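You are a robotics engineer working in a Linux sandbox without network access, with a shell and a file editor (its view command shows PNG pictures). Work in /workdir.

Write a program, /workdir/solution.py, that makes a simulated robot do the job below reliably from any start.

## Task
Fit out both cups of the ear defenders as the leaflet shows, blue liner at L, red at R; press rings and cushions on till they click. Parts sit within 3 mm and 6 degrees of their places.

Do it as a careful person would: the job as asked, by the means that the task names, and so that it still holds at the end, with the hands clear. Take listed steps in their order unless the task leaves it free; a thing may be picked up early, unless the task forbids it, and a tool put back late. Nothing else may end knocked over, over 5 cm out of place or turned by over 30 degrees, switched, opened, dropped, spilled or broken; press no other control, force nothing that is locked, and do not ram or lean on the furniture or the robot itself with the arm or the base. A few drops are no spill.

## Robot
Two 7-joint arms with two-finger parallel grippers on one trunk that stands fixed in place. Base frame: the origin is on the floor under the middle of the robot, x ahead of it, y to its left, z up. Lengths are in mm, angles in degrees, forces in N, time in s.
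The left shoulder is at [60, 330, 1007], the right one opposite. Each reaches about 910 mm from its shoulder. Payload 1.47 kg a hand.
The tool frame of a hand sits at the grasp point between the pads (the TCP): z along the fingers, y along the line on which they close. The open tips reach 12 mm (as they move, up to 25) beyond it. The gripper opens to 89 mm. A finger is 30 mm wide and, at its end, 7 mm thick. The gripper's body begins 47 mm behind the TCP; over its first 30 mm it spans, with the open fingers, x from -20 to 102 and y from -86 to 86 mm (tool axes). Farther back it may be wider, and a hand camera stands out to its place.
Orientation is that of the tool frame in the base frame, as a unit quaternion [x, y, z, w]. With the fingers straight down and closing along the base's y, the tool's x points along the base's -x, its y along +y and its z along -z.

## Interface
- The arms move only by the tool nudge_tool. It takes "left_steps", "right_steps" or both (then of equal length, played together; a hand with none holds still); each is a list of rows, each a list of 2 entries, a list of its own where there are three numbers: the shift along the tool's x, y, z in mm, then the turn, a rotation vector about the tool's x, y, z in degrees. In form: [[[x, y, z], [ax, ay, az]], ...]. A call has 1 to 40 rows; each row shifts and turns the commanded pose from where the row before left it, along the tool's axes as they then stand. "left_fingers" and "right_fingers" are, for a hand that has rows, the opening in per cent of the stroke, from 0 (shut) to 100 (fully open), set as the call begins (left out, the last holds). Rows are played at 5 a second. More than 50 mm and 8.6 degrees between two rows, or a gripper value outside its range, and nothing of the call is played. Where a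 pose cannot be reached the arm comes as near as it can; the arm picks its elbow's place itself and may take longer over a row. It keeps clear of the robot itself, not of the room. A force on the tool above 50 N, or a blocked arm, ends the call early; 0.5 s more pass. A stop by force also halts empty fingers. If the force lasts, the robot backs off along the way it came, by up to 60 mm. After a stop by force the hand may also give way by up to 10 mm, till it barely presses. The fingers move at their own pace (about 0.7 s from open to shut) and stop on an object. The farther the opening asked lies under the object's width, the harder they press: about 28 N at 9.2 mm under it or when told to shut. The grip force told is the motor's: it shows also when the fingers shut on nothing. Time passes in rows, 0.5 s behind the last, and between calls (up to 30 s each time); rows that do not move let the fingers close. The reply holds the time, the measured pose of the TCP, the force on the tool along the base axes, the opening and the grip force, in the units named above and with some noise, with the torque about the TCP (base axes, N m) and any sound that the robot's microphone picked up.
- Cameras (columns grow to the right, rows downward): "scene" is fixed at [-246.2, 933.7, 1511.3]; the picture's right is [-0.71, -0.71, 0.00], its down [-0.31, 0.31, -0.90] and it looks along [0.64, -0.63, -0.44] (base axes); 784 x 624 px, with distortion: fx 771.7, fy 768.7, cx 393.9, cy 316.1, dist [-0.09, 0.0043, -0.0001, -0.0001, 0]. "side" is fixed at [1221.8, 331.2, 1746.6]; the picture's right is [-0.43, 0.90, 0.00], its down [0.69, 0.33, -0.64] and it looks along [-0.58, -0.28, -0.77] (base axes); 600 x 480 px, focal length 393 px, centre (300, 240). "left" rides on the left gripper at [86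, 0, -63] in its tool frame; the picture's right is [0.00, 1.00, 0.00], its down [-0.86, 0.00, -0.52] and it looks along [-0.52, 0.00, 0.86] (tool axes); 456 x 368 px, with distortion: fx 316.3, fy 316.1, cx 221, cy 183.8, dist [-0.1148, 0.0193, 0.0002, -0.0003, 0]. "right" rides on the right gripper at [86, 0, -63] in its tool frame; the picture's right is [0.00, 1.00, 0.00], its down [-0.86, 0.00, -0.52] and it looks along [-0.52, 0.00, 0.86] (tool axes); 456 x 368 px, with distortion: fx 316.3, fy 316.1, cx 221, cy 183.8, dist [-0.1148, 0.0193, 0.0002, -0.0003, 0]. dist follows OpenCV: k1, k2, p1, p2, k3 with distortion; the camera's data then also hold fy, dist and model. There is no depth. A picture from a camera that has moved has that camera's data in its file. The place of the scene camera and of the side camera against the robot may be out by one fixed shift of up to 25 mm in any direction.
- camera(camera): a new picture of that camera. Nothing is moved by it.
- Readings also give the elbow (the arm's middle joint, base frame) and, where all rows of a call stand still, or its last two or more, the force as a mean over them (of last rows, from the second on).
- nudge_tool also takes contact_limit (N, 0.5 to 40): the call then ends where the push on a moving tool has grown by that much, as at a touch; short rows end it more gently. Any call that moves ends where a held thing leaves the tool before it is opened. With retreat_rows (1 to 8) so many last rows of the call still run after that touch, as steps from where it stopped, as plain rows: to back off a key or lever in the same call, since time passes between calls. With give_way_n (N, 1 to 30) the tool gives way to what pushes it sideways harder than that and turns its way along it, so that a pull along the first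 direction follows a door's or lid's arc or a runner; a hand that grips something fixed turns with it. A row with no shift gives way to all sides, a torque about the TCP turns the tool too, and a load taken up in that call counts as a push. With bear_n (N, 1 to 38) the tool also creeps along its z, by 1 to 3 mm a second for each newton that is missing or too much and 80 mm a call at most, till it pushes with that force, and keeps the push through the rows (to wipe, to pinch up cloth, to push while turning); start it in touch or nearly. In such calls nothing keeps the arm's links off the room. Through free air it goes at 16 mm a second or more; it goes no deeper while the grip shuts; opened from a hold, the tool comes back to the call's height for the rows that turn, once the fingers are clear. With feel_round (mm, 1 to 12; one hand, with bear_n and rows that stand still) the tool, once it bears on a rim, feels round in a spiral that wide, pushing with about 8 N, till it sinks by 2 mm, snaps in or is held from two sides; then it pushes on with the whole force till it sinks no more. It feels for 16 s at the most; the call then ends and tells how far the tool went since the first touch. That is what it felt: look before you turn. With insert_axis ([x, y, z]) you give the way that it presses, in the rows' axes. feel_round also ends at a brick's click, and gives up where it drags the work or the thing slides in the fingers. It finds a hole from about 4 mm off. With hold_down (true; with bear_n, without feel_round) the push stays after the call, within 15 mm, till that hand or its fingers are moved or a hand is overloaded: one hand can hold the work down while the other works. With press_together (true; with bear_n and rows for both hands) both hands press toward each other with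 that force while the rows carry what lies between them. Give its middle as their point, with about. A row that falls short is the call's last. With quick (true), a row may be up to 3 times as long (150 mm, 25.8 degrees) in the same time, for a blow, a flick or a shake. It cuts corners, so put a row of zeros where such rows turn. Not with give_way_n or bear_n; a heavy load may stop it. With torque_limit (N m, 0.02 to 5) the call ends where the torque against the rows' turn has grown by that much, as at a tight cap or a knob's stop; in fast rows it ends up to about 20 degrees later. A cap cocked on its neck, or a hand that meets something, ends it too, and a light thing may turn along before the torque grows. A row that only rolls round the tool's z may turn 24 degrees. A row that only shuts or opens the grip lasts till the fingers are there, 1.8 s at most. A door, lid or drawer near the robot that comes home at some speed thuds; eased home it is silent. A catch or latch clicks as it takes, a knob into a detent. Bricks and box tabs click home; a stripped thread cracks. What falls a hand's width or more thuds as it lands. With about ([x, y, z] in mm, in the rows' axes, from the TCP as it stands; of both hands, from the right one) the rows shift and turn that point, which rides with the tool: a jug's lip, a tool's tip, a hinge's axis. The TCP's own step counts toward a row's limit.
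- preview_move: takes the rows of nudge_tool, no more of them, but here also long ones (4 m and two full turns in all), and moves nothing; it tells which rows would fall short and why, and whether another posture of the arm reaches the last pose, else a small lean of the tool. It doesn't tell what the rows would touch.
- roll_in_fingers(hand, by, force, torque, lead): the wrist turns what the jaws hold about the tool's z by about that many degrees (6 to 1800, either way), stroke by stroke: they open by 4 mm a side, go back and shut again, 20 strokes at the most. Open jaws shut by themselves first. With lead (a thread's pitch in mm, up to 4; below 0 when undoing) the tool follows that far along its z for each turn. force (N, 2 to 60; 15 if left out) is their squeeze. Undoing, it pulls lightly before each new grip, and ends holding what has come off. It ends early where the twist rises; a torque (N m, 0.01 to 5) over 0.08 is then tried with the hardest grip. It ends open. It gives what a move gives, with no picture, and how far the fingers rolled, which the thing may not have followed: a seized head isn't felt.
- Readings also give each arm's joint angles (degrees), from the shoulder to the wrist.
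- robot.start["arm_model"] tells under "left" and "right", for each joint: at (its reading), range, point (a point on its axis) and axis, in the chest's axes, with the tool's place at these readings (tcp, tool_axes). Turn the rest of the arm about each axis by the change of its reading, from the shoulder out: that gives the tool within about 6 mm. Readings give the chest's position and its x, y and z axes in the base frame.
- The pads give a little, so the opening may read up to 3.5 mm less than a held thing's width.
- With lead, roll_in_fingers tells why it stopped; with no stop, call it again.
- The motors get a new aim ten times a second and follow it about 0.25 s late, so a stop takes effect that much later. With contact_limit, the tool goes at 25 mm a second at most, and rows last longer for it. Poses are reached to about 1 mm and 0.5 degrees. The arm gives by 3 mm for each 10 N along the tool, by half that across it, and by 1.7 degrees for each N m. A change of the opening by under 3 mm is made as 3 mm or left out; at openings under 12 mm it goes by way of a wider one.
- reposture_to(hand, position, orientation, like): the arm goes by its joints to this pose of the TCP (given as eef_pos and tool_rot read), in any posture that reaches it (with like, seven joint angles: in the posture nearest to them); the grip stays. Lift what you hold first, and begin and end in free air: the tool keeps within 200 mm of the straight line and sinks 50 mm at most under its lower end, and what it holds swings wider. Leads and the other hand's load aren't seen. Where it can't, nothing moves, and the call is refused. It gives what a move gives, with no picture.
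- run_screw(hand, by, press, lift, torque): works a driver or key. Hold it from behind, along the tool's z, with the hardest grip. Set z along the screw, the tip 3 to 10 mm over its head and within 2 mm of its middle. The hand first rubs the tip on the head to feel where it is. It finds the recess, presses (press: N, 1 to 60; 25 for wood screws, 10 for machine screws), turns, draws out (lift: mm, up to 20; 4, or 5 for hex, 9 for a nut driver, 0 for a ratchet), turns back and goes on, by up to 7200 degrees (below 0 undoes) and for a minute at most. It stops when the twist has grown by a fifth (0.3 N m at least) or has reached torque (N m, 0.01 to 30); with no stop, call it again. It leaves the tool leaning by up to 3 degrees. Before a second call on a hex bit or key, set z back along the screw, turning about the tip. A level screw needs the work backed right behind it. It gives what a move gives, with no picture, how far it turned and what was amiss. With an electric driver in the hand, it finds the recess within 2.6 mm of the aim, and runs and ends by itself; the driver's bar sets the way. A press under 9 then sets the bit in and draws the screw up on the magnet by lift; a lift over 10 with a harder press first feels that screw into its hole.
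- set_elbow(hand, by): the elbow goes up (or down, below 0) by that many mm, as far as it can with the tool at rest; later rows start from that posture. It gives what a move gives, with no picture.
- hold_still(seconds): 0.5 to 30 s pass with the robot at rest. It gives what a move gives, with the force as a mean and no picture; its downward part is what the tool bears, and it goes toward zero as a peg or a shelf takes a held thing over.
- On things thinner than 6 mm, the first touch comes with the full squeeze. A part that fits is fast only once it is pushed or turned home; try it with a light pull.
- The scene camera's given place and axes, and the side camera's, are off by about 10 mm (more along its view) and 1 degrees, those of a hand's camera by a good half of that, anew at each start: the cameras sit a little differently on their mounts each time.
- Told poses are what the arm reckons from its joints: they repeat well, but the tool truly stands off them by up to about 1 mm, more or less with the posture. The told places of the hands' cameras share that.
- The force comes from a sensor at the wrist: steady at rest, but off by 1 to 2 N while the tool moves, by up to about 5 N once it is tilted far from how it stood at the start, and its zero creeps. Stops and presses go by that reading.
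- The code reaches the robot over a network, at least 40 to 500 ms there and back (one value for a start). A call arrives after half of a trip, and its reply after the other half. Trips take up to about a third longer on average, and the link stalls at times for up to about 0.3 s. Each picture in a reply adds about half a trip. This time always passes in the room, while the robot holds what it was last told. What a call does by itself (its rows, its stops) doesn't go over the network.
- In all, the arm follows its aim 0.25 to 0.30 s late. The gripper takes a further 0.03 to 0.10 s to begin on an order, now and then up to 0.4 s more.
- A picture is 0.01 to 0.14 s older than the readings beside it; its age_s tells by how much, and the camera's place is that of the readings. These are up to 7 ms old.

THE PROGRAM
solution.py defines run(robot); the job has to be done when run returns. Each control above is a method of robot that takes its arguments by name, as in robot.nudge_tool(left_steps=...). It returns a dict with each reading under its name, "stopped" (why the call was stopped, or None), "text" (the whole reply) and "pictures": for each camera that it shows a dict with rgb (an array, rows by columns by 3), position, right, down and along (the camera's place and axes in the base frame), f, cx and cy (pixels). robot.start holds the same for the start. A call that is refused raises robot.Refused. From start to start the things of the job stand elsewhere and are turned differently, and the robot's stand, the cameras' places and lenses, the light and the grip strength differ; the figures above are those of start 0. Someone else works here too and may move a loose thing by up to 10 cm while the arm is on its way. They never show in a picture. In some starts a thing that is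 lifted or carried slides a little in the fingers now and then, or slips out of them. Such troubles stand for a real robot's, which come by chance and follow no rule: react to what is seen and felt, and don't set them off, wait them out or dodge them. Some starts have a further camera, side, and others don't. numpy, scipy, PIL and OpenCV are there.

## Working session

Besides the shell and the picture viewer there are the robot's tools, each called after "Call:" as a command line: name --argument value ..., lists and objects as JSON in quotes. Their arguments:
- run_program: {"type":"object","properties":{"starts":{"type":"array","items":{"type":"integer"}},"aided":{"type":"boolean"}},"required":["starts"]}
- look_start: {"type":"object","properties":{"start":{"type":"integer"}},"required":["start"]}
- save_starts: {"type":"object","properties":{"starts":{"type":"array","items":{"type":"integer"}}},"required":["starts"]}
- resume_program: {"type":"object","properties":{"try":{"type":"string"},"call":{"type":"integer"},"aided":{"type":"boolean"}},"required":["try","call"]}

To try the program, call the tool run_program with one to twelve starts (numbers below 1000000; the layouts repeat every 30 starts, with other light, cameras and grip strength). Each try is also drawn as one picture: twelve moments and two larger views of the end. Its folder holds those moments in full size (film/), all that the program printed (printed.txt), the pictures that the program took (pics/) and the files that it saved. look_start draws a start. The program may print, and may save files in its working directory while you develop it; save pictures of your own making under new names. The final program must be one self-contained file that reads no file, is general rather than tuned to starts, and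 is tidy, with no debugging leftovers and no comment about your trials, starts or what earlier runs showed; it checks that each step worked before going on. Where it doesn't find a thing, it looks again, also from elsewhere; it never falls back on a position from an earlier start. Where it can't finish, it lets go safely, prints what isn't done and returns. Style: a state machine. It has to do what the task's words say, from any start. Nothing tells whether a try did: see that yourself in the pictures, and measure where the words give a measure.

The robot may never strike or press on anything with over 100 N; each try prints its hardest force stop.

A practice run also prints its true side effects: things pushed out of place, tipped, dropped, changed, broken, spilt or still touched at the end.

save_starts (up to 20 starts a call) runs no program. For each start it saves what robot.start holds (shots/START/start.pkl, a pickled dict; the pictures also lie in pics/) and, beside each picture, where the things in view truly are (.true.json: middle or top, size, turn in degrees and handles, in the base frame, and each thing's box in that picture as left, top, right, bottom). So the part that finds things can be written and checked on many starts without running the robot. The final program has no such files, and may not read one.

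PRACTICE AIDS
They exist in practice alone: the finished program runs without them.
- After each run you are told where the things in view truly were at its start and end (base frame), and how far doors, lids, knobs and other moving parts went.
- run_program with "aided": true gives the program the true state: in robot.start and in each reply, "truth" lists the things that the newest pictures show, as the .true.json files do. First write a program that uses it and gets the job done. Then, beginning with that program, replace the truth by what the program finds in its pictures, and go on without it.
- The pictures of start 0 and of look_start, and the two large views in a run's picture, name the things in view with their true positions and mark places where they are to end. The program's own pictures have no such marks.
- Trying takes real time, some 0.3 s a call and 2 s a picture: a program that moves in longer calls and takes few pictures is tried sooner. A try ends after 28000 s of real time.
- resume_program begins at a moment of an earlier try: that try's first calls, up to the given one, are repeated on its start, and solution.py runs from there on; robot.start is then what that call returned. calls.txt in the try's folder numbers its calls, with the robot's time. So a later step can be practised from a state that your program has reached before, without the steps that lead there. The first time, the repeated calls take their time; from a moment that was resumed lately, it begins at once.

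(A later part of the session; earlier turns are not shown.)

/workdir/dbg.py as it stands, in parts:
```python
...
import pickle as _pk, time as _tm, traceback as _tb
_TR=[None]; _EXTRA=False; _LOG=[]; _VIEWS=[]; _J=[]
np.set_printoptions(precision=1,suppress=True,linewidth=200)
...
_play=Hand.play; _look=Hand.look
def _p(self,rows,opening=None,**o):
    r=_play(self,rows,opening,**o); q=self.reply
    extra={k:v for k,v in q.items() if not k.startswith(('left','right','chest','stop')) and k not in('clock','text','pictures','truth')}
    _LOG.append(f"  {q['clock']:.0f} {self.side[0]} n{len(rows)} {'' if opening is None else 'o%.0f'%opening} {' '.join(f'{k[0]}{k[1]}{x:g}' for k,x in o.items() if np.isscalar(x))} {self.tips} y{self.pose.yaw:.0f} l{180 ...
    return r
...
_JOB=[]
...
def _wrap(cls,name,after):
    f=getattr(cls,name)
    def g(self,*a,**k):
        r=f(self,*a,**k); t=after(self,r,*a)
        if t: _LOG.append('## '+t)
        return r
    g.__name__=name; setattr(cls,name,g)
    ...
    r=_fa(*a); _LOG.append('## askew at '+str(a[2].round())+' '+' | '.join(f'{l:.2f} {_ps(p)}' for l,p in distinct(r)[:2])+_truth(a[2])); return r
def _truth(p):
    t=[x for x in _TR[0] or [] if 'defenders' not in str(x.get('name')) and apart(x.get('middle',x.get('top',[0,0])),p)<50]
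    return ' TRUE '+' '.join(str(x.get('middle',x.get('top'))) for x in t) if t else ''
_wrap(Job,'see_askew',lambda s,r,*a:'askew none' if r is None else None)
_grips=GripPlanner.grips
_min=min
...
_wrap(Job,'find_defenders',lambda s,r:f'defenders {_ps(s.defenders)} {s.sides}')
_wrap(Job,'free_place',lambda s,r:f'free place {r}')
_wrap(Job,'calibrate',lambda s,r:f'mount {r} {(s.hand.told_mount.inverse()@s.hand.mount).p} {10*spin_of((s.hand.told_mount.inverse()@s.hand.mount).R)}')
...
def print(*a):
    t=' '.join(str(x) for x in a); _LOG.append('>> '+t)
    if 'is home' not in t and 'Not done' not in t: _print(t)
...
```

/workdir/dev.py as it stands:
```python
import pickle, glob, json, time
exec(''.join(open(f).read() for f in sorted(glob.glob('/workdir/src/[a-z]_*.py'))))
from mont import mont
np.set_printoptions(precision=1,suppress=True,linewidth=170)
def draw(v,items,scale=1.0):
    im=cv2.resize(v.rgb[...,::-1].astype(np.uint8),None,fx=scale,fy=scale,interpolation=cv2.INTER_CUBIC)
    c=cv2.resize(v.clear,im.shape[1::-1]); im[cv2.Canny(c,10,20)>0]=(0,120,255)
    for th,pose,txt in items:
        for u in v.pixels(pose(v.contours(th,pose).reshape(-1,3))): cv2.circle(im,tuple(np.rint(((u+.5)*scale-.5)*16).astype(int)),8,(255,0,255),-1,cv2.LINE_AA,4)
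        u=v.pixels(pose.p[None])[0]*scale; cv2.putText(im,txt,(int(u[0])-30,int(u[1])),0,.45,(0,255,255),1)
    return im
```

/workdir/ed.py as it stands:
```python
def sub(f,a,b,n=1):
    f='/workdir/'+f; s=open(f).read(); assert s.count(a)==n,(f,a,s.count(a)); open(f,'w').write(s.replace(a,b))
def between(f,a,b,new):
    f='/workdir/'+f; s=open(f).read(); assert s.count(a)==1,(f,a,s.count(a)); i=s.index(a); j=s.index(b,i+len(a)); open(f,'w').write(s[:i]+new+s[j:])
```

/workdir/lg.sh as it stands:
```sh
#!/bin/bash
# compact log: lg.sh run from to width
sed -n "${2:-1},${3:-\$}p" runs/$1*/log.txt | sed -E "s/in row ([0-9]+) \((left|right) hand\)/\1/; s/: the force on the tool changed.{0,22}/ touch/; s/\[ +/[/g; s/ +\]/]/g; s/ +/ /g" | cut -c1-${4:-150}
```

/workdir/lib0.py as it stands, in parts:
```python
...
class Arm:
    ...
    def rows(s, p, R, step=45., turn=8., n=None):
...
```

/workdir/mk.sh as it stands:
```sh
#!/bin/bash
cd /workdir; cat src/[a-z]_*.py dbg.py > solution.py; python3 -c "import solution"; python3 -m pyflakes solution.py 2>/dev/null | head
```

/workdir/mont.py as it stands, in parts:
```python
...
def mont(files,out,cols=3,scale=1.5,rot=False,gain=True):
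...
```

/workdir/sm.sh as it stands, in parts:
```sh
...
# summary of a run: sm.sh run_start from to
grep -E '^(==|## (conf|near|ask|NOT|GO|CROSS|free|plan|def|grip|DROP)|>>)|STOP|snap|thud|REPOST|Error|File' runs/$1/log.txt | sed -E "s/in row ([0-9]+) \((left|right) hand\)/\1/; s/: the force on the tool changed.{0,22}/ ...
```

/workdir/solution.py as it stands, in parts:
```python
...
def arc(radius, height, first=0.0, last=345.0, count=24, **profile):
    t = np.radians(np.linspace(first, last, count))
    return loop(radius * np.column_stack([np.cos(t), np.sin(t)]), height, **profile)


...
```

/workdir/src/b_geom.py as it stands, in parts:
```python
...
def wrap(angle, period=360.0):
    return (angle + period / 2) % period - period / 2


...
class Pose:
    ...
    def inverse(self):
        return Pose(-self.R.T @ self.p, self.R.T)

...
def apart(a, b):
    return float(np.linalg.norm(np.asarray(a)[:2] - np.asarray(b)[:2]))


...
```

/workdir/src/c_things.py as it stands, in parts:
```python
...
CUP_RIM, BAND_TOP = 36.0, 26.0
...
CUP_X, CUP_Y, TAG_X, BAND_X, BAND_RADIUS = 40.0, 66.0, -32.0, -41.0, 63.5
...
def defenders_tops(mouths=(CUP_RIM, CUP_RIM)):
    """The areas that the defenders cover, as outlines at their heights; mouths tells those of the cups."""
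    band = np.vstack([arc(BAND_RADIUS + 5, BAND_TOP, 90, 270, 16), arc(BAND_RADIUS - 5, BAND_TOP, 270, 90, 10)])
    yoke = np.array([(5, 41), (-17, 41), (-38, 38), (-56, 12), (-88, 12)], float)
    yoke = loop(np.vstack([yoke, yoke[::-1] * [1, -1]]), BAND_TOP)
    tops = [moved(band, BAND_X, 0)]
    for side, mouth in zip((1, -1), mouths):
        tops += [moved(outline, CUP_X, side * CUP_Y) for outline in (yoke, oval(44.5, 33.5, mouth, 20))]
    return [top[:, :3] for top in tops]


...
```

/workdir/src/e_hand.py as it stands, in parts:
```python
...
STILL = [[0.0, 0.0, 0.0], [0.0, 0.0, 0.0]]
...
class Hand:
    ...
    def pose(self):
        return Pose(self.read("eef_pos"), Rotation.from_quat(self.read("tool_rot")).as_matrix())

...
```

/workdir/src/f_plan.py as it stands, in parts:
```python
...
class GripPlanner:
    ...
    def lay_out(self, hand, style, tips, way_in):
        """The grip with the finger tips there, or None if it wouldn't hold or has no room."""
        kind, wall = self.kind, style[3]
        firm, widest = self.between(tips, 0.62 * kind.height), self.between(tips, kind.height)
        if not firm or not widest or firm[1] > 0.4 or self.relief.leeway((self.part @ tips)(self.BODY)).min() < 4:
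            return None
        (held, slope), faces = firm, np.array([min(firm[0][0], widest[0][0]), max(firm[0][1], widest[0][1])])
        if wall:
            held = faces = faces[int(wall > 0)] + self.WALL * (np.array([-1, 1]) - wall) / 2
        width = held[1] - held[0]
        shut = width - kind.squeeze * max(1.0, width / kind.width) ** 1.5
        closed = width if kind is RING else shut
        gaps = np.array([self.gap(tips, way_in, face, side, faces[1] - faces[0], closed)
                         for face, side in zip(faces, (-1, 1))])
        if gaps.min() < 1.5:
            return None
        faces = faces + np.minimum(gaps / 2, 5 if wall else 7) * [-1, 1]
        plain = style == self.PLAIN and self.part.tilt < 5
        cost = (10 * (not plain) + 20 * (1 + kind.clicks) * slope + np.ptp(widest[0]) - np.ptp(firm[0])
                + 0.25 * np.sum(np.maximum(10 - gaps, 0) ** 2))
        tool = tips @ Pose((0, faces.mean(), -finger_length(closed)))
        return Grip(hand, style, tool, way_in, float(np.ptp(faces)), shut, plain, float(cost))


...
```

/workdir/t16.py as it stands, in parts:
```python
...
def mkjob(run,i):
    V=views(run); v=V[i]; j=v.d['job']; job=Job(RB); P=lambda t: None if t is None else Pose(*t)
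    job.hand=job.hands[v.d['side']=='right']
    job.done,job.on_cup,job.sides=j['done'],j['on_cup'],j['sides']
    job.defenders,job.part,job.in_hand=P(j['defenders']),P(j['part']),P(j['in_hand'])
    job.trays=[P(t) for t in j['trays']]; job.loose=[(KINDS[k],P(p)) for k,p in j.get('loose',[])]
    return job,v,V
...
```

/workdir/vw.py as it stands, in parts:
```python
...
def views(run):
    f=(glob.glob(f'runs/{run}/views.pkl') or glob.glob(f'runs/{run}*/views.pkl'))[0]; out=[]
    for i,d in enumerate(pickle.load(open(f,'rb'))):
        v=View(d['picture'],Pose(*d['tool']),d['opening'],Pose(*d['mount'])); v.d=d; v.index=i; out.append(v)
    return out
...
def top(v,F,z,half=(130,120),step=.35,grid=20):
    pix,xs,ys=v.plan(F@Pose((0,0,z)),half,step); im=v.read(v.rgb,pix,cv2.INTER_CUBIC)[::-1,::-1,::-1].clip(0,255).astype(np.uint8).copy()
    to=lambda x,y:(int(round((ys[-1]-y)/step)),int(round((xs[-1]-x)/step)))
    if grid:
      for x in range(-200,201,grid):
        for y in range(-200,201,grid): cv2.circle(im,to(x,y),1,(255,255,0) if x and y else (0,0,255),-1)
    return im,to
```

```bash
cd /workdir; python3 - <<'EOF'
from ed import *
between('dbg.py',"def _truth(p):","_wrap(Job,'see_askew'",'''def _truth(p):
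    T=_TR[0] or []; T=T.get('things',[]) if isinstance(T,dict) else T
    t=[x for x in T if 'defenders' not in x['name'] and 'centre' in x and apart(x['centre'],p)<45]
    return ' TRUE '+' '.join(f"{x['name'][-4:]}{x['centre']} y{wrap(x['yaw']+90,180):.0f} t{x['tilt']}" for x in t) if t else ''
''')
sub('dbg.py',"    r=_play(self,rows,opening,**o); q=self.reply\n","""    if _DROP and _JOB and _J[-1] in('carry','set_in') and opening is None and not o and len(rows)>4:
        j=_JOB[0]; rng=_RNG.setdefault(j.done,np.random.default_rng(int(abs(j.trays[0].p[1])*10)+j.done))
        if j.done not in _PLAN: _PLAN[j.done]=('carry' if rng.random()<_DROP else 'set_in',rng.random())
        st,fr=_PLAN[j.done]; lat=np.linalg.norm((np.sum([r[0] for r in rows],axis=0)@self.pose.R.T)[:2])
        if st==_J[-1] and lat>30:
            _PLAN[j.done]=('',0); k=(len(rows)-2)*fr; part=[[list(np.multiply(x,k%1)) for x in rows[int(k)]]]
            _play(self,rows[:int(k)]+part); _play(self,[STILL]*3,self.opening+25)
            _LOG.append(f'## DROP at {j.defenders.inverse()(self.tips)}'); self.reply['stopped']='dropped'; return 'dropped'
    r=_play(self,rows,opening,**o); q=self.reply
""")
sub('dbg.py',"_TR=[None];","_DROP=0; _RNG={}; _PLAN={}; _TR=[None];")
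EOF
python3 res.py 011_start41 61 part_lost
```

```text
resume 011_start41 call 243
```

Call:
resume_program --try "011_start41" --call 243

```text
start 41: the program crashed; ended at 447 s after 12 calls; force stops 0; side effects: muff cushion r is still touched; picture: runs/014_start41/film.png
truly, at the start (base frame, mm): ear defenders middle [642.0, 56.0, 768.0], turned 85.0 degrees; damper pad middle [679.0, 344.0, 762.0], turned -85.0 degrees; cup liner middle [576.0, 248.0, 759.0], turned -92.0 degrees; damper pad middle [680.0, 250.0, 762.0], turned -92.0 degrees; cup liner middle [575.0, 342.0, 759.0], turned -86.0 degrees; clamp ring middle [651.0, -146.0, 762.0], turned -85.0 degrees; ear cushion middle [546.0, -151.0, 763.0], turned -90.0 degrees; clamp ring middle [656.0, -242.0, 762.0], turned -90.0 degrees; ear cushion middle [550.0, -247.0, 763.0], turned -86.0 degrees; foam tray middle [628.0, 296.0, 755.0], turned -89.0 degrees; cushion tray middle [601.0, -196.0, 755.0], turned -88.0 degrees
truly, at the end (base frame, mm): ear defenders middle [621.0, 50.0, 768.0], turned -90.0 degrees; damper pad middle [675.0, -15.0, 762.0], turned -90.0 degrees; cup liner middle [673.0, 117.0, 775.0], turned -89.0 degrees; damper pad middle [674.0, 117.0, 762.0], turned -90.0 degrees; cup liner middle [674.0, -15.0, 775.0], turned -89.0 degrees; clamp ring middle [674.0, 117.0, 788.0], turned -90.0 degrees; ear cushion middle [674.0, 117.0, 800.0], turned -89.0 degrees; clamp ring middle [675.0, -15.0, 788.0], turned -89.0 degrees; ear cushion middle [599.0, 57.0, 760.0], turned -105.0 degrees; cushion tray middle [601.0, -196.0, 755.0], turned -88.0 degrees; foam tray middle [628.0, 296.0, 755.0], turned -89.0 degrees; knobbed jar middle [855.0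, -48.0, 800.0], turned -160.0 degrees; jar lid middle [855.0, -48.0, 859.0], turned -160.0 degrees; earplug middle [936.0, -11.0, 758.0], turned -81.0 degrees; earplug middle [943.0, -6.0, 775.0], turned -177.0 degrees; case lid middle [944.0, -9.0, 766.0], turned to -0.0 degrees (shut 0.0, open 170.0)
truly, parts that move: case lid turns from 0 (shut) to 170 (open) degrees: -0 at the start, -0 to -0 on the way, -0 at the end; case lid turns from 0 (shut) to 170 (open) degrees: -0 at the start, -0 to -0 on the way, -0 at the end; case lid turns from 0 (shut) to 170 (open) degrees: -0 at the start, -0 to -0 on the way, -0 at the end; case lid turns from 0 (shut) to 170 (open) degrees: -0 at the start, -0 to -0 on the way, -0 at the end; case lid turns from 0 (shut) to 170 (open) degrees: -0 at the start, -0 to -0 on the way, -0 at the end; case lid turns from 0 (shut) to 170 (open) degrees: -0 at the start, -0 to -0 on the way, -0 at the end
Traceback (most recent call last):
  File "solution.py", line 1562, in run
    try: _run(RB())
         ~~~~^^^^^^
  File "solution.py", line 1474, in run
    job.run()
    ~~~~~~~^^
  File "solution.py", line 1010, in run
    state = state()
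  File "solution.py", line 1518, in g
    _J.append(name); _LOG.append(f'== {self.done} {name}'); return f(self)
                                                                   ~^^^^^^
  File "solution.py", line 1312, in put_down
    place = self.free_place(relief, heading, lean)
  File "solution.py", line 1509, in g
    r=f(self,*a,**k); t=after(self,r,*a)
                        ~~~~~^^^^^^^^^^^
TypeError: <lambda>() takes 2 positional arguments but 5 were given
```

```bash
cd /workdir; sed -i "s/_wrap(Job,'free_place',lambda s,r:/_wrap(Job,'free_place',lambda s,r,*a:/" dbg.py; python3 res.py 011_start41 61 part_lost
```

```text
resume 011_start41 call 243
```

Call:
resume_program --try "011_start41" --call 243

```text
start 41: the program ran to its end; ended at 518 s after 54 calls; force stops 0; side effects: none; picture: runs/015_start41/film.png
truly, at the start (base frame, mm): ear defenders middle [642.0, 56.0, 768.0], turned 85.0 degrees; damper pad middle [679.0, 344.0, 762.0], turned -85.0 degrees; cup liner middle [576.0, 248.0, 759.0], turned -92.0 degrees; damper pad middle [680.0, 250.0, 762.0], turned -92.0 degrees; cup liner middle [575.0, 342.0, 759.0], turned -86.0 degrees; clamp ring middle [651.0, -146.0, 762.0], turned -85.0 degrees; ear cushion middle [546.0, -151.0, 763.0], turned -90.0 degrees; clamp ring middle [656.0, -242.0, 762.0], turned -90.0 degrees; ear cushion middle [550.0, -247.0, 763.0], turned -86.0 degrees; foam tray middle [628.0, 296.0, 755.0], turned -89.0 degrees; cushion tray middle [601.0, -196.0, 755.0], turned -88.0 degrees
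truly, at the end (base frame, mm): ear defenders middle [623.0, 47.0, 768.0], turned -89.0 degrees; cup liner middle [674.0, 115.0, 775.0], turned -88.0 degrees; cup liner middle [677.0, -18.0, 775.0], turned -88.0 degrees; clamp ring middle [675.0, 114.0, 788.0], turned -89.0 degrees; ear cushion middle [675.0, 114.0, 800.0], turned -88.0 degrees; clamp ring middle [678.0, -18.0, 788.0], turned -89.0 degrees; ear cushion middle [678.0, -18.0, 800.0], turned -89.0 degrees; foam tray middle [628.0, 296.0, 755.0], turned -89.0 degrees; cushion tray middle [601.0, -196.0, 755.0], turned -88.0 degrees; leaflet middle [832.0, -320.0, 883.0], turned -90.0 degrees; case lid middle [803.0, 342.0, 769.0], turned to -0.0 degrees (shut 0.0, open 170.0); spare case middle [803.0, 342.0, 759.0], turned -96.0 degrees; case lid middle [804.0, 422.0, 769.0], turned to -0.0 degrees (shut 0.0, open 170.0); spare case middle [804.0, 422.0, 759.0], turned -83.0 degrees; sorting tray middle [830.0, 380.0, 761.0], turned -88.0 degrees; case lid middle [855.0, 335.0, 769.0], turned to -0.0 degrees (shut 0.0, open 170.0)
truly, parts that move: case lid turns from 0 (shut) to 170 (open) degrees: -0 at the start, -0 to -0 on the way, -0 at the end; case lid turns from 0 (shut) to 170 (open) degrees: -0 at the start, -0 to -0 on the way, -0 at the end; case lid turns from 0 (shut) to 170 (open) degrees: -0 at the start, -0 to -0 on the way, -0 at the end; case lid turns from 0 (shut) to 170 (open) degrees: -0 at the start, -0 to -0 on the way, -0 at the end; case lid turns from 0 (shut) to 170 (open) degrees: -0 at the start, -0 to -0 on the way, -0 at the end; case lid turns from 0 (shut) to 170 (open) degrees: -0 at the start, -0 to -0 on the way, -0 at the end; case lid turns from 0 (shut) to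 170 (open) degrees: -0 at the start, -0 to -0 on the way, -0 at the end
Both cups are fitted out.
```

```bash
cd /workdir; ./lg.sh 015 1 60 170
```

```text
== 7 part_lost
== 7 search_part
 426 r n4 [598.8 50.1 851.] y1 l20 op55.1 g0.1 F[0 0 0] j[-10 94 -10 39 44] 
 429 r n15 [471.7 -329.9 992.2] y0 l20 op55.1 g0.1 F[0 0 0] j[-25 140 -18 48 14] 
 432 l n11 o89 [600.8 50.2 1007.5] y0 l20 op88.9 g0.0 F[0 1 0] j[35 95 -25 56 44] 
 picture 0
## stock cus[597 59] trays [600 -198] [627 296]
== 7 choose_part
== 7 approach
 436 l n7 o89 [563.7 59.5 839.3] y0 l20 op88.9 g0.1 F[0 1 0] j[27 116 -38 32 58] 
 picture 1
## stock cus[597 59] trays [600 -198] [627 296]
== 7 size_up
== 7 pick
## grip left (0, -8, 0, 1) cost 10.0 open 29 shut 7 of [596.9 58.7 750.] y-13.6 t0.0
 439 l n4 o29 [583.9 36.6 821.2] y-14 l20 op28.9 g0.0 F[0 1 0] j[33 112 -40 31 45] 
 442 l n11 co4 [583.8 37.1 778.] y-14 l20 op28.9 g0.0 F[0 1 0] j[28 112 -45 26 50] 
 picture 2
## near m0.23 [597.5 58.3 750.] y-11.7 t0.0 d [0.6 -0.2 0.] [0. 0. 1.8]
 443 l n3 [584.3 35.7 774.8] y-12 l20 op28.9 g0.1 F[0 1 0] j[27 111 -45 26 52] 
 445 l n9 co3 [584.7 35.7 754.] y-11 l20 op28.9 g0.1 F[0 1 0] j[24 111 -48 24 55] 
 447 l n3 o7 [584.8 35.6 754.5] y-12 l20 op15.6 g20.2 F[0 1 2] j[24 111 -48 24 55] 
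== 7 put_down
## free place [589.2 50.7 750.]
 450 l n11 [585.4 35.6 823.] y-11 l20 op15.6 g19.9 F[0 1 -1] j[31 111 -39 30 47] 
 451 l n4 [581.5 25.9 824.7] y0 l20 op15.6 g20.5 F[0 1 0] j[27 109 -40 35 61] 
 456 l n20 co3 [581.9 26. 755.1] y0 l20 op15.6 g20.0 F[0 1 0] j[22 109 -50 28 69] 
 457 l n3 o38 [581.6 26.2 757.2] y0 l20 op37.6 g0.2 F[0 1 0] j[22 109 -49 29 69] 
== 7 find_defenders
 459 l n6 [582.2 25.5 820.5] y0 l20 op37.6 g0.1 F[0 1 0] j[27 109 -41 34 62] 
 461 l n8 o89 [611.6 50.3 1008.6] y-0 l20 op88.9 g0.1 F[0 1 0] j[32 92 -24 57 42] 
 picture 3
## stock cus[590 51] trays [600 -198] [627 296]
## defenders [633.3 49.3 750.] y0.7 t0.0 {'L': 1, 'R': -1}
== 7 arrange
== 7 choose_part
== 7 approach
 466 l n8 o89 [556.8 51.3 838.6] y0 l20 op88.9 g0.1 F[0 1 0] j[28 116 -39 32 60] 
 picture 4
## stock cus[589 50] trays [600 -198] [627 296]
== 7 size_up
== 7 pick
## grip left (0, -8, 0, 0) cost 0.1 open 79 shut 56 of [589.4 50.4 750.] y-3.0 t0.0
 469 l n3 o79 [580.2 49.9 821.3] y-3 l20 op80.2 g0.1 F[0 1 0] j[27 112 -41 31 57] 
 472 l n10 co4 [580.1 50.2 784.4] y-3 l20 op80.2 g0.1 F[0 1 0] j[23 112 -46 27 62] 
 picture 5
## near m0.56 [589.2 50.5 750.] y-3.0 t0.0 d [-0.2 0.1 0.] [0. 0. -0.1]
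 473 l n3 [579.4 49.5 780.6] y-3 l20 op80.2 g0.0 F[0 1 0] j[23 112 -46 27 61] 
 475 l n9 co3 [578.6 50.1 765.9] y-3 l20 op80.2 g0.0 F[-1 1 0] j[21 112 -48 25 64] STOP 7 touch
== 7 approach
 476 l n5 [579.2 50.1 820.9] y-3 l20 op80.2 g0.0 F[0 1 0] j[26 112 -40 31 56] 
 478 l n3 o89 [556.2 51.3 837.] y-0 l20 op88.9 g0.1 F[0 1 0] j[27 116 -39 32 60] 
 picture 6
## stock cus[589 51] trays [600 -198] [627 296]
== 7 size_up
== 7 pick
## grip left (0, -8, 0, 0) cost 0.6 open 79 shut 56 of [589.2 50.6 750.] y-2.9 t0.0
 481 l n3 o79 [579.1 49.7 821.1] y-3 l20 op78.7 g0.1 F[0 1 0] j[26 112 -39 31 56] 
 483 l n10 co4 [579.2 49.7 783.2] y-3 l20 op78.7 g0.0 F[0 1 0] j[22 112 -44 27 60] 
 picture 7
```

```bash
cd /workdir; ./lg.sh 015 61 100 150; python3 - <<'EOF'
from t16 import *
job,v,V=mkjob('015_start41',5)
ims=[]
for i in (4,5):
    v=V[i]; im,to=top(v,job.defenders,26,half=(125,110),step=.3,grid=20)
    for t in defenders_tops(): cv2.polylines(im,[np.array([to(*p[:2]) for p in t])],True,(255,0,255),1)
    ims.append(im)
mont(ims,'view/a.png',2,1)
print(job.defenders.inverse()(job.part.p))
EOF
```

```text
## near m0.62 [589.4 50.4 750.] y-3.0 t0.0 d [0.2 -0.2 0.] [0. 0. -0.1]
 485 l n3 [579.2 50.1 780.3] y-3 l20 op78.7 g0.2 F[0 1 0] j[22 112 -45 27 61] 
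 487 l n9 co3 [580. 49.6 760.3] y-3 l20 op78.7 g0.1 F[0 1 0] j[20 112 -47 25 62] 
 489 l n3 o56 [581.2 49.5 756.2] y-3 l20 op58.5 g7.5 F[0 0 2] j[20 112 -47 25 63] 
== 7 carry
 491 l n8 [581.6 49.9 825.9] y-3 l20 op58.1 g6.9 F[0 1 0] j[26 112 -37 32 55] 
 492 l n3 [596.7 48.9 829.1] y1 l20 op58.1 g6.5 F[0 1 -1] j[26 108 -39 35 58] 
 picture 8
## conf same 0.74 0.78 0.85
## near m0.42 [634. 48.8 750.] y0.8 t0.0 d [0.8 -0.5 0.] [0. 0. 0.2]
== 7 set_in
 496 l n11 [666.9 -16.8 807.8] y2 l20 op67.6 g27.4 F[0 1 0] j[23 81 -39 43 57] 
 picture 9
## conf same 0.81 0.77 0.78
 498 l n6 co3 [666.6 -16.7 800.5] y2 l20 op68.0 g27.2 F[0 1 0] j[22 81 -40 43 57] 
 499 l n3 o78 [665.6 -16.7 803.2] y2 l20 op77.9 g0.0 F[0 1 0] j[22 81 -40 43 57] 
 501 l n5 [664.9 -17.3 822.9] y2 l20 op77.9 g0.0 F[0 1 0] j[23 81 -38 44 56] 
== 7 check
 502 l n4 o89 [630.8 -16.2 877.7] y1 l20 op88.9 g0.0 F[0 1 0] j[25 88 -36 47 56] 
 picture 10
## near m0.29 [634.2 49.1 750.] y0.7 t0.0 d [0.2 0.3 0.] [0. 0. -0.1]
## conf same 0.99 0.99
== 7 press
 504 l n4 o46 [674.4 -16.6 821.2] y0 l12 op45.6 g0.0 F[0 1 0] j[25 67 -31 58 46] 
 505 l n4 co4 [674.4 -16.8 816.1] y0 l12 op45.6 g0.1 F[0 1 0] j[25 67 -31 57 46] 
 507 l n15 co3 [674.9 -16.8 811.] y0 l12 op45.6 g0.2 F[0 1 0] j[25 67 -31 56 46] STOP 5 touch
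 510 l n12 be31 [677.5 -19.2 809.1] y1 l13 op48.3 g7.9 F[-8 5 30] j[24 66 -32 56 46] {'heard': 'snap'}
 511 l n3 [677.2 -18.7 809.5] y1 l12 op45.2 g0.4 F[0 1 1] j[24 67 -31 56 46] STOP 3: the held thing left the tool; the commanded p 
 512 l n3 [677.2 -19. 820.7] y1 l12 op45.2 g0.2 F[0 1 0] j[24 66 -30 57 46] 
== 7 check
 514 l n4 o89 [630.4 -15.7 877.5] y1 l20 op88.9 g0.1 F[0 1 0] j[24 89 -34 46 55] 
 picture 11
## near m0.49 [636.4 46.8 750.] y1.2 t0.0 d [2.1 -2.3 0.] [0. 0. 0.4]
## conf same 0.97 0.97
>> The cushion is home at R.
== 8 choose_part
== 8 finish
 518 l n14 [469.7 329.3 1001.4] y-0 l20 op88.9 g0.3 F[0 1 0] j[9 140 6 46 -4] 
>> Both cups are fitted out.
cpu 11
[-43.8   1.7   0. ]
```

View /workdir/view/a.png

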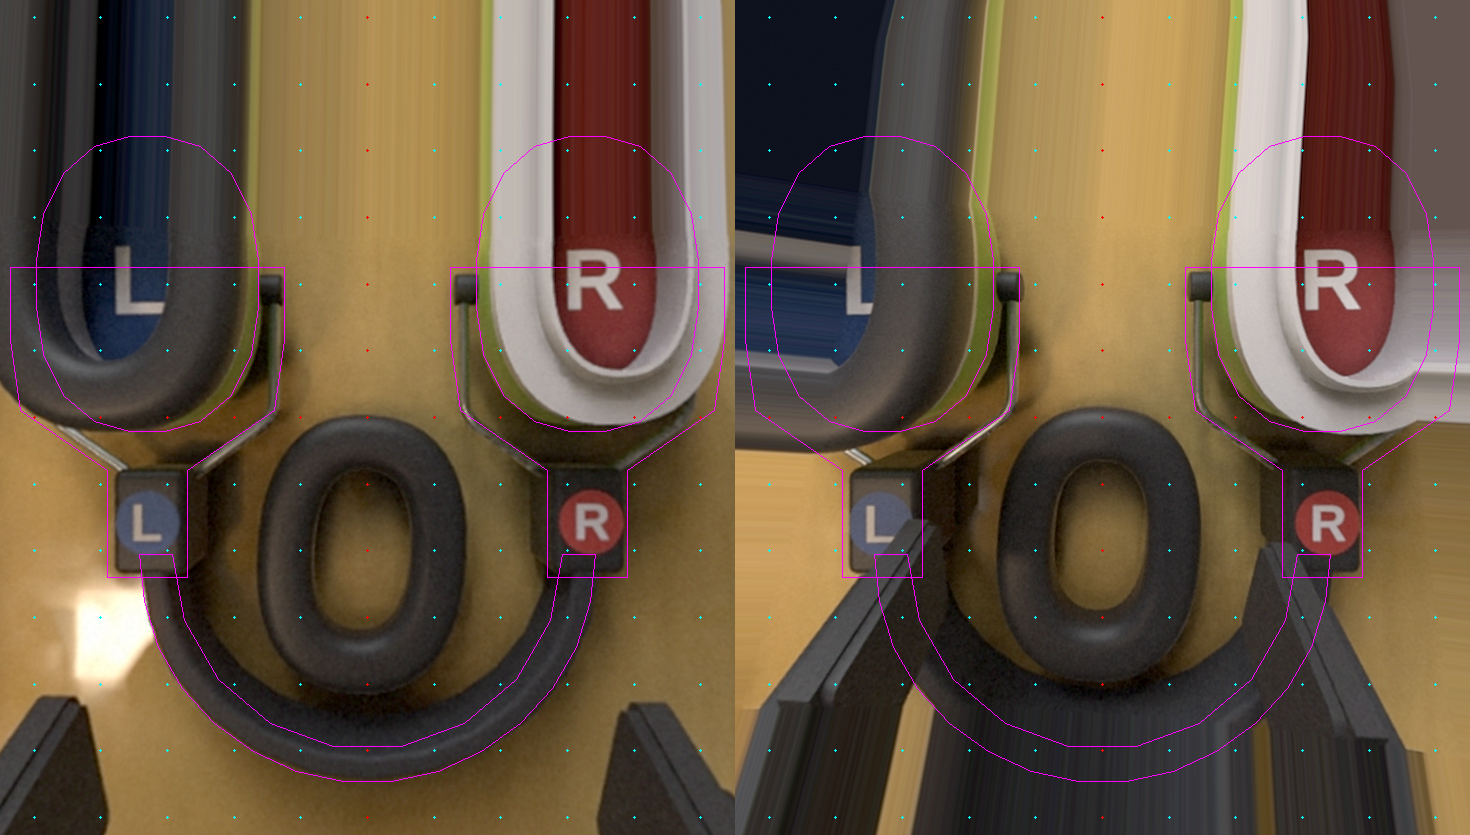

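```bash
cd /workdir; python3 - <<'EOF'
from ed import *
sub('src/f_plan.py',"faces = faces + np.minimum(gaps / 2, 5 if wall else 7) * [-1, 1]","faces = faces + np.clip(0.4 * gaps, 1.2, 5.5) * [-1, 1]")
sub('src/c_things.py',"arc(BAND_RADIUS - 5, BAND_TOP, 270, 90, 10)","arc(BAND_RADIUS - 8, BAND_TOP, 270, 90, 10)")
EOF
./mk.sh; sed -i 's/^_DROP=0;/_DROP=0.7;/' solution.py; grep -c '^_DROP=0.7' solution.py
```

```text
1
```

Call:
run_program --starts '[38,101,103]' --aided true

```text
start 38: the program ran to its end; ended at 918 s after 501 calls; force stops 0; side effects: none; picture: runs/016_start38/film.png
truly, at the start (base frame, mm): ear defenders middle [702.0, 16.0, 768.0], turned 73.0 degrees; damper pad middle [737.0, 327.0, 762.0], turned -90.0 degrees; cup liner middle [627.0, 241.0, 759.0], turned -97.0 degrees; damper pad middle [731.0, 234.0, 762.0], turned -97.0 degrees; cup liner middle [634.0, 335.0, 759.0], turned -91.0 degrees; clamp ring middle [701.0, -195.0, 762.0], turned -89.0 degrees; ear cushion middle [595.0, -192.0, 763.0], turned -94.0 degrees; clamp ring middle [698.0, -291.0, 762.0], turned -94.0 degrees; ear cushion middle [592.0, -288.0, 763.0], turned -90.0 degrees; foam tray middle [682.0, 284.0, 755.0], turned -94.0 degrees; cushion tray middle [646.0, -241.0, 755.0], turned -92.0 degrees; case lid middle [853.0, 292.0, 769.0], turned to -0.0 degrees (shut 0.0, open 170.0); case lid middle [854.0, 372.0, 769.0], turned to -0.0 degrees (shut 0.0, open 170.0); spare case middle [853.0, 292.0, 759.0], turned -96.0 degrees; spare case middle [854.0, 372.0, 759.0], turned -83.0 degrees; sorting tray middle [880.0, 330.0, 761.0], turned -88.0 degrees
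truly, at the end (base frame, mm): ear defenders middle [619.0, 52.0, 768.0], turned -85.0 degrees; damper pad middle [678.0, -10.0, 762.0], turned -85.0 degrees; cup liner middle [668.0, 121.0, 775.0], turned -85.0 degrees; damper pad middle [667.0, 122.0, 762.0], turned -85.0 degrees; cup liner middle [678.0, -10.0, 775.0], turned -85.0 degrees; clamp ring middle [667.0, 122.0, 788.0], turned -85.0 degrees; ear cushion middle [667.0, 122.0, 800.0], turned -85.0 degrees; clamp ring middle [678.0, -10.0, 788.0], turned -85.0 degrees; ear cushion middle [625.0, 236.0, 763.0], turned 89.0 degrees; cushion tray middle [646.0, -241.0, 755.0], turned -92.0 degrees; foam tray middle [682.0, 284.0, 755.0], turned -94.0 degrees; leaflet middle [882.0, -370.0, 883.0], turned -90.0 degrees; case lid middle [853.0, 292.0, 769.0], turned to -0.0 degrees (shut 0.0, open 170.0)
truly, parts that move: case lid turns from 0 (shut) to 170 (open) degrees: -0 at the start, -0 to -0 on the way, -0 at the end; case lid turns from 0 (shut) to 170 (open) degrees: -0 at the start, -0 to -0 on the way, -0 at the end; case lid turns from 0 (shut) to 170 (open) degrees: -0 at the start, -0 to -0 on the way, -0 at the end; case lid turns from 0 (shut) to 170 (open) degrees: -0 at the start, -0 to -0 on the way, -0 at the end; case lid turns from 0 (shut) to 170 (open) degrees: -0 at the start, -0 to -0 on the way, -0 at the end
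Stopped: 'approach' fails again and again.

start 101: the program ran to its end; ended at 273 s after 111 calls; force stops 0; side effects: none; picture: runs/016_start101/film.png
truly, at the start (base frame, mm): ear defenders middle [642.0, 56.0, 768.0], turned 85.0 degrees; damper pad middle [679.0, 344.0, 762.0], turned -85.0 degrees; cup liner middle [576.0, 248.0, 759.0], turned -92.0 degrees; damper pad middle [680.0, 250.0, 762.0], turned -92.0 degrees; cup liner middle [575.0, 342.0, 759.0], turned -86.0 degrees; clamp ring middle [651.0, -146.0, 762.0], turned -85.0 degrees; ear cushion middle [546.0, -151.0, 763.0], turned -90.0 degrees; clamp ring middle [656.0, -242.0, 762.0], turned -90.0 degrees; ear cushion middle [550.0, -247.0, 763.0], turned -86.0 degrees; cushion tray middle [601.0, -196.0, 755.0], turned -88.0 degrees; foam tray middle [628.0, 296.0, 755.0], turned -89.0 degrees
truly, at the end (base frame, mm): ear defenders middle [616.0, 51.0, 768.0], turned -92.0 degrees; damper pad middle [679.0, 344.0, 762.0], turned -85.0 degrees; cup liner middle [576.0, 248.0, 759.0], turned -92.0 degrees; damper pad middle [666.0, 109.0, 780.0], turned -76.0 degrees; cup liner middle [575.0, 342.0, 759.0], turned -86.0 degrees; clamp ring middle [651.0, -146.0, 762.0], turned -85.0 degrees; ear cushion middle [546.0, -151.0, 763.0], turned -90.0 degrees; clamp ring middle [656.0, -242.0, 762.0], turned -90.0 degrees; ear cushion middle [550.0, -247.0, 763.0], turned -86.0 degrees; foam tray middle [628.0, 296.0, 755.0], turned -89.0 degrees; cushion tray middle [601.0, -196.0, 755.0], turned -88.0 degrees; leaflet middle [832.0, -320.0, 883.0], turned -90.0 degrees; case lid middle [803.0, 342.0, 769.0], turned to -0.0 degrees (shut 0.0, open 170.0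); spare case middle [803.0, 342.0, 759.0], turned -96.0 degrees; case lid middle [804.0, 422.0, 769.0], turned to -0.0 degrees (shut 0.0, open 170.0); spare case middle [804.0, 422.0, 759.0], turned -83.0 degrees
truly, parts that move: case lid turns from 0 (shut) to 170 (open) degrees: -0 at the start, -0 to -0 on the way, -0 at the end; case lid turns from 0 (shut) to 170 (open) degrees: -0 at the start, -0 to -0 on the way, -0 at the end; case lid turns from 0 (shut) to 170 (open) degrees: -0 at the start, -0 to -0 on the way, -0 at the end; case lid turns from 0 (shut) to 170 (open) degrees: -0 at the start, -0 to -0 on the way, -0 at the end; case lid turns from 0 (shut) to 170 (open) degrees: -0 at the start, -0 to -0 on the way, -0 at the end; case lid turns from 0 (shut) to 170 (open) degrees: -0 at the start, -0 to -0 on the way, -0 at the end
Stopped: the fingers find no room round the damper pad.

start 103: the program ran to its end; ended at 608 s after 264 calls; force stops 1, the hardest at 50 N; side effects: none; picture: runs/016_start103/film.png
truly, at the start (base frame, mm): ear defenders middle [675.0, 45.0, 768.0], turned 4.0 degrees; damper pad middle [687.0, 374.0, 762.0], turned -87.0 degrees; cup liner middle [582.0, 282.0, 759.0], turned -94.0 degrees; damper pad middle [686.0, 280.0, 762.0], turned -94.0 degrees; cup liner middle [583.0, 376.0, 759.0], turned -88.0 degrees; clamp ring middle [692.0, -169.0, 762.0], turned -83.0 degrees; ear cushion middle [586.0, -176.0, 763.0], turned -88.0 degrees; clamp ring middle [698.0, -265.0, 762.0], turned -88.0 degrees; ear cushion middle [592.0, -272.0, 763.0], turned -84.0 degrees; foam tray middle [634.0, 328.0, 755.0], turned -91.0 degrees; cushion tray middle [642.0, -221.0, 755.0],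 turned -86.0 degrees
truly, at the end (base frame, mm): ear defenders middle [632.0, 34.0, 768.0], turned -86.0 degrees; damper pad middle [687.0, 374.0, 762.0], turned -87.0 degrees; cup liner middle [582.0, 282.0, 759.0], turned -94.0 degrees; damper pad middle [652.0, 57.0, 773.0], turned -90.0 degrees; cup liner middle [583.0, 376.0, 759.0], turned -88.0 degrees; clamp ring middle [692.0, -169.0, 762.0], turned -83.0 degrees; ear cushion middle [586.0, -176.0, 763.0], turned -88.0 degrees; clamp ring middle [699.0, -263.0, 762.0], turned -88.0 degrees; ear cushion middle [592.0, -272.0, 763.0], turned -84.0 degrees; foam tray middle [634.0, 328.0, 755.0], turned -91.0 degrees; cushion tray middle [642.0, -221.0, 755.0], turned -86.0 degrees; leaflet middle [882.0, -320.0, 883.0], turned -90.0 degrees; case lid middle [853.0, 342.0, 769.0], turned to -0.0 degrees (shut 0.0, open 170.0)
truly, parts that move: case lid turns from 0 (shut) to 170 (open) degrees: -0 at the start, -0 to -0 on the way, -0 at the end; case lid turns from 0 (shut) to 170 (open) degrees: -0 at the start, -0 to -0 on the way, -0 at the end; case lid turns from 0 (shut) to 170 (open) degrees: -0 at the start, -0 to -0 on the way, -0 at the end; case lid turns from 0 (shut) to 170 (open) degrees: -0 at the start, -0 to -0 on the way, -0 at the end; case lid turns from 0 (shut) to 170 (open) degrees: -0 at the start, -0 to -0 on the way, -0 at the end; case lid turns from 0 (shut) to 170 (open) degrees: -0 at the start, -0 to -0 on the way, -0 at the end; case lid turns from 0 (shut) to 170 (open) degrees: -0 at the start, -0 to -0 on the way, -0 at the end
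Stopped: 'size_up' fails again and again.
```

```bash
cd /workdir; cat > s2.sh <<'EOF'
#!/bin/bash
# terse summary: s2.sh run_start from to
grep -E '^(==|## (conf N|near.*None|ask|GO|CROSS|free|grip|DROP|push)|>>)|STOP [0-9a-z ]*\((left|right) hand\): the (held|arm)|thud|REPOST|Error|File|picture' runs/$1/log.txt | sed -E "s/in row ([0-9]+) \((left|right) hand\)/\1/; s/\[ +/[/g; s/ +\]/]/g; s/ +/ /g; s/ d \[.*//; s/^ picture /== p/; s/^.*STOP/STOP/; s/([0-9]{2,})\.[0-9]?/\1/g; s/ cost / c/; s/ open / o/; s/ shut / s/; s/## //; s/find_defenders/fd/; s/== [0-9] (size_up|arrange|choose_part|part_lost)//; s/ is home.*/ HOME/" | cut -c1-170 | awk '/^$/{next} /^==/{sub(/^== /,""); printf "%s%s", (p?" ":""), $0; p=1; next} {if(p)printf " | "; p=0; print}' | sed -n "${2:-1},${3:-\$}p"
EOF
chmod +x s2.sh; ./s2.sh 016_start38; echo; ./s2.sh 016_start101; echo;  ./s2.sh 016_start103 1 22
```

```text
0 prepare 0 survey p0 p1 p2 p3 p4 p5 p6 p7 p8 p9 p10 p11 0 fd p12 p13 0 fd p14 p15 0 fd p16 0 approach p17 0 pick | grip left (0, -8, 0, 0) c0.0 o67 s42 of [732 234 754] y-7.1 t0.0
p18 0 carry | DROP at [70 168 59]
GO FAILED [-75 181 -29] [3.1 0. -8.3]
p19 | conf None 0.30 0.27 -
0 search_part p20 0 approach p21 p22 p23 | askew at [696 222 759] 0.96 [695 221 758] y-3.3 t10 TRUE pad[695, 222, 767] y-3 t9
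0 pick | grip left (0, -8, 0, 0) c10 o67 s42 of [695 221 758] y-3.3 t10
p24 0 put_down | free place [721 229 754]
0 fd p25 0 approach p26 0 pick | grip left (0, -8, 0, 0) c0.0 o67 s42 of [723 231 754] y2.6 t0.0
p27 0 carry p28 0 set_in p29 0 check p30 0 press 0 check p31 | >> The damper pad HOME
1 approach p32 1 pick | grip left (0, -8, 0, 0) c0.0 o67 s42 of [739 327 754] y-0.0 t0.0
p33 1 carry | DROP at [64 225 59]
GO FAILED [-83 229 -31] [1.2 -0.3 -3.2]
p34 | conf None 0.16 0.16 -
1 search_part p35 1 approach p36 1 pick | grip left (0, -8, 0, 0) c0.0 o67 s42 of [685 279 754] y-1.4 t0.0
p37 1 carry p38 1 set_in p39 1 check p40 1 press 1 check p41 | >> The damper pad HOME
2 approach p42 2 pick | grip left (0, -8, 0, 0) c0.0 o67 s45 of [627 239 754] y-11 t0.0
p43 2 carry p44 2 set_in | DROP at [-30 6.8 57]
GO FAILED [53 -59 30] [0. 0.2 -0.4]
p45 | conf None 0.00 0.00 -
2 search_part p46 2 approach p47 2 pick | grip left (0, -22, 0, 0) c13 o64 s43 of [608 53 750] y2.8 t0.0
p48 2 put_down | free place [634 238 754]
2 fd p49 2 approach p50 2 pick | grip left (0, -8, 0, 0) c0.0 o67 s45 of [635 238 754] y-1.5 t0.0
p51 2 carry p52 2 set_in p53 2 check p54 2 press 2 check p55 | >> The blue liner HOME
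3 approach p56 3 pick | grip left (0, -8, 0, 0) c0.0 o67 s45 of [635 335 754] y-0.9 t0.0
p57 3 carry p58 3 set_in | DROP at [29 -66 54]
GO FAILED [-2.3 -0.2 6.8] [-0.1 -0.2 0.2]
p59 | conf None 0.00 0.00 -
3 search_part p60 p61 p62 | askew at [672 -13 765] 1.00 [673 -13 768] y4.3 t1.9 TRUE pad[675, -14, 762] y5 t0 iner[674, -13, 775] y4 t0
3 check p63 3 press 3 check p64 | >> The red liner HOME
4 approach p65 4 pick | grip right (0, -8, 0, 0) c0.0 o75 s54 of [700 -195 754] y1.3 t0.0
p66 4 carry | DROP at [12 -210 59]
GO FAILED [-56 -208 -20] [0.8 -0. -2.3]
p67 | conf None 0.14 0.14 -
4 search_part p68 4 approach p69 p70 p71 | askew at [673 -159 758] 0.97 [673 -158 758] y-3.1 t8.1 TRUE ring[673, -160, 765] y-4 t8
4 pick | grip right (0, -8, 0, 0) c11 o75 s54 of [673 -158 758] y-3.1 t8.1
p72 4 put_down | free place [694 -193 754]
4 fd p73 4 approach p74 4 pick | grip right (0, -8, 0, 0) c0.0 o75 s54 of [694 -193 754] y-0.3 t0.0
p75 4 carry p76 4 set_in p77 4 check p78 4 press | STOP 4: the held thing left the tool; the commanded 
4 check p79 | >> The clamp ring HOME
5 approach p80 5 pick | grip right (0, -8, 0, 0) c0.0 o75 s54 of [697 -290 754] y-3.9 t0.0
p81 5 carry | DROP at [-39 -62 69]
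GO FAILED [1.5 -62 -0.5] [0.3 -0.1 0.]
p82 | conf None 0.16 0.09 -
5 search_part p83 p84 p85 | askew at [602 -15 765] 0.88 [606 -15 781] y4.6 t8.4 TRUE ring[605, -15, 789] y5 t9
5 pick | grip right (0, -36, 0, 0) c10 o75 s54 of [606 -15 781] y4.6 t8.4
p86 5 put_down | free place [697 -193 754]
5 fd p87 5 approach p88 5 pick | grip right (0, -8, 0, 0) c0.0 o75 s54 of [697 -192 754] y0.3 t0.0
p89 5 carry p90 5 set_in p91 5 check p92 5 press | STOP 3: the held thing left the tool; the commanded 
5 check p93 | >> The clamp ring HOME
6 approach p94 6 pick | grip right (0, -8, 0, 0) c0.0 o79 s56 of [594 -192 754] y-3.4 t0.0
p95 6 carry | DROP at [-63 -212 69]
GO FAILED [-1.4 -215 -4.6] [2.7 0.1 -7.1]
p96 | conf None 0.04 0.04 -
6 search_part p97 6 approach p98 6 pick | grip right (0, -8, 0, 1) c10 o30 s7 of [595 -166 754] y-2.4 t0.0
p99 6 put_down | free place [598 -193 754]
6 fd p100 6 approach p101 6 pick | grip right (0, -8, 0, 0) c0.0 o79 s56 of [598 -194 754] y-0.4 t0.0
p102 6 carry p103 6 set_in p104 6 check p105 6 press 6 check p106 | >> The cushion HOME
7 approach p107 7 pick | grip right (0, -8, 0, 0) c0.0 o79 s56 of [592 -287 754] y0.4 t0.0
p108 7 carry | DROP at [-42 -41 83]
GO FAILED [4. -41 0.6] [0.2 -0.3 -0.3]
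p109 | conf None 0.00 0.00 -
7 search_part p110 7 approach p111 7 search_part p112 7 approach p113 7 search_part p114 7 approach p115 7 search_part p116 7 approach p117 7 search_part p118 7 approach p119 p120 p121 | askew at [599 68 759] 0.62 [600 69 762] y1.1 t11 TRUE hion[598, 69, 768] y4 t165
7 pick | grip left (0, -8, 0, 1) c11 o30 s7 of [600 69 762] y1.1 t11
p122 | near m-1.00 None
7 approach p123 p124 p125 | askew at [599 69 758] 0.58 [600 69 762] y1.2 t12 TRUE hion[598, 69, 768] y4 t165
7 pick | grip left (15, -8, 0, 1) c12 o30 s7 of [600 69 762] y1.2 t12
p126 7 put_down | free place [631 238 754]
7 fd p127 7 approach p128 7 pick | grip left (0, -8, 0, 0) c0.0 o79 s56 of [626 236 754] y-1.9 t0.0
p129 | near m-1.00 None
7 approach p130 7 pick | grip left (0, -8, 0, 0) c0.0 o79 s56 of [626 236 754] y-2.0 t0.0
p131 | near m-1.00 None
7 approach p132 7 pick | grip left (0, -8, 0, 1) c10 o29 s7 of [626 235 754] y1.5 t0.0
p133 | near m-1.00 None
7 approach p134 7 pick | grip left (0, -8, 0, -1) c10 o30 s7 of [626 236 754] y-1.6 t0.0
p135 | near m-1.00 None
7 approach p136 7 search_part p137 | >> Stopped: 'approach' fails again and again.
>> Not done: cushion at R

0 prepare 0 survey p0 p1 p2 p3 p4 p5 p6 p7 p8 p9 p10 p11 0 fd p12 p13 0 fd p14 p15 0 fd p16 0 approach p17 0 pick | grip left (0, -8, 0, 0) c0.0 o67 s42 of [680 249 754] y-2.2 t0.0
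p18 0 carry p19 0 set_in | DROP at [17 54 61]
GO FAILED [7.9 -11 13] [0. 0. 0.]
p20 | conf None 0.15 0.15 -
0 search_part p21 p22 p23 | askew at [668 115 780] 0.60 [662 114 773] y-9.5 t45 TRUE pad[662, 108, 780] y18 t52
0 check p24 | conf None 0.43 -
p25 p26 | askew at [668 114 750] 0.68 [666 113 780] y1.1 t17 TRUE pad[662, 108, 780] y18 t52
0 press 0 check p27 | conf None 0.45 -
p28 p29 | askew at [668 114 750] 0.63 [668 115 785] y5.3 t20 TRUE pad[663, 108, 780] y18 t52
0 press 0 check p30 | conf None 0.45 -
p31 p32 | askew at [669 114 750] 0.65 [667 114 781] y0.3 t18 TRUE pad[664, 108, 780] y16 t52
0 press 0 check p33 0 pick | >> Stopped: the fingers find no room round the damper pad.
>> Not done: damper pad at L, damper pad at R, blue liner at L, red liner at R, clamp ring at L, clamp ring at R, cushion at L, cushion at R

0 prepare 0 survey p0 p1 p2 p3 p4 p5 p6 p7 p8 p9 p10 p11 0 fd p12 p13 0 fd p14 0 approach p15 0 pick | grip left (0, -8, 0, 0) c0.0 o67 s42 of [685 281 754] y-3.9 t0.0
p16 | STOP 3: the held thing left the tool; the commanded p 
0 carry p17 0 set_in | DROP at [-0.4 36 58]
GO FAILED [26 -29 19] [0.1 -0. 0.2]
p18 | conf None 0.00 0.00 -
0 search_part p19 p20 p21 | askew at [705 231 765] 
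askew none
p22 p23 | askew at [693 -146 780] 0.52 [694 -167 775] y7.3 t16 TRUE ring[692, -169, 762] y7 t0
0 pick | grip left (0, -8, 0, 0) c11 o67 s42 of [694 -167 775] y7.3 t16
p24 | near m-1.00 None
0 approach p25 0 search_part p26 p27 p28 | askew at [613 -172 795] TRUE hion[586, -176, 763] y2 t0
askew none
p29 p30 | askew at [708 -253 795] 0.62 [700 -267 775] y8.1 t39 TRUE ring[698, -265, 762] y2 t0
0 pick | grip right (0, 4, 0, 0) c11 o67 s42 of [700 -267 775] y8.1 t39
p31 0 approach p32 0 search_part p33 p34 p35 | askew at [616 -271 795] 0.46 [595 -273 780] y14 t36 TRUE hion[592, -272, 763] y6 t0
0 pick | grip right (0, 4, 0, 0) c13 o67 s42 of [595 -273 780] y14 t36
p36 | near m-1.00 None
0 approach p37 0 search_part p38 p39 p40 | askew at [801 -150 765] 
askew none
p41 p42 p43 | askew at [604 -264 780] 0.47 [596 -267 784] y-7.7 t45 TRUE hion[592, -272, 763] y6 t0
0 pick | grip right (15, 4, 0, 0) c12 o71 s44 of [596 -267 784] y-7.7 t45
p44 | near m-1.00 None
```

```bash
cd /workdir; python3 - <<'EOF'
from vw import *
ims=[]
for run,ids in (('016_start38',(107,119,128,129)),('016_start101',(20,22,23,33)),('016_start103',(18,19,22,29))):
    V=views(run)
    for i in ids:
        im=V[i].rgb[...,::-1].astype(np.uint8).copy(); cv2.putText(im,run[-3:]+' '+str(i),(5,25),0,.9,(0,255,255),2); ims.append(im)
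mont(ims,'view/a.png',4,.9)
V=views('016_start103'); print([ (x['centre'],x['tilt'],x['yaw']) for x in V[19].d['truth'] if 'pad' in x['name']], V[19].d['job']['defenders'][0])
EOF
```

```text
[([687.0, 374.0, 762.0], 0, -87.0), ([652.0, 57.0, 773.0], 58, -90.0)] [646.2  37.2 750. ]
```

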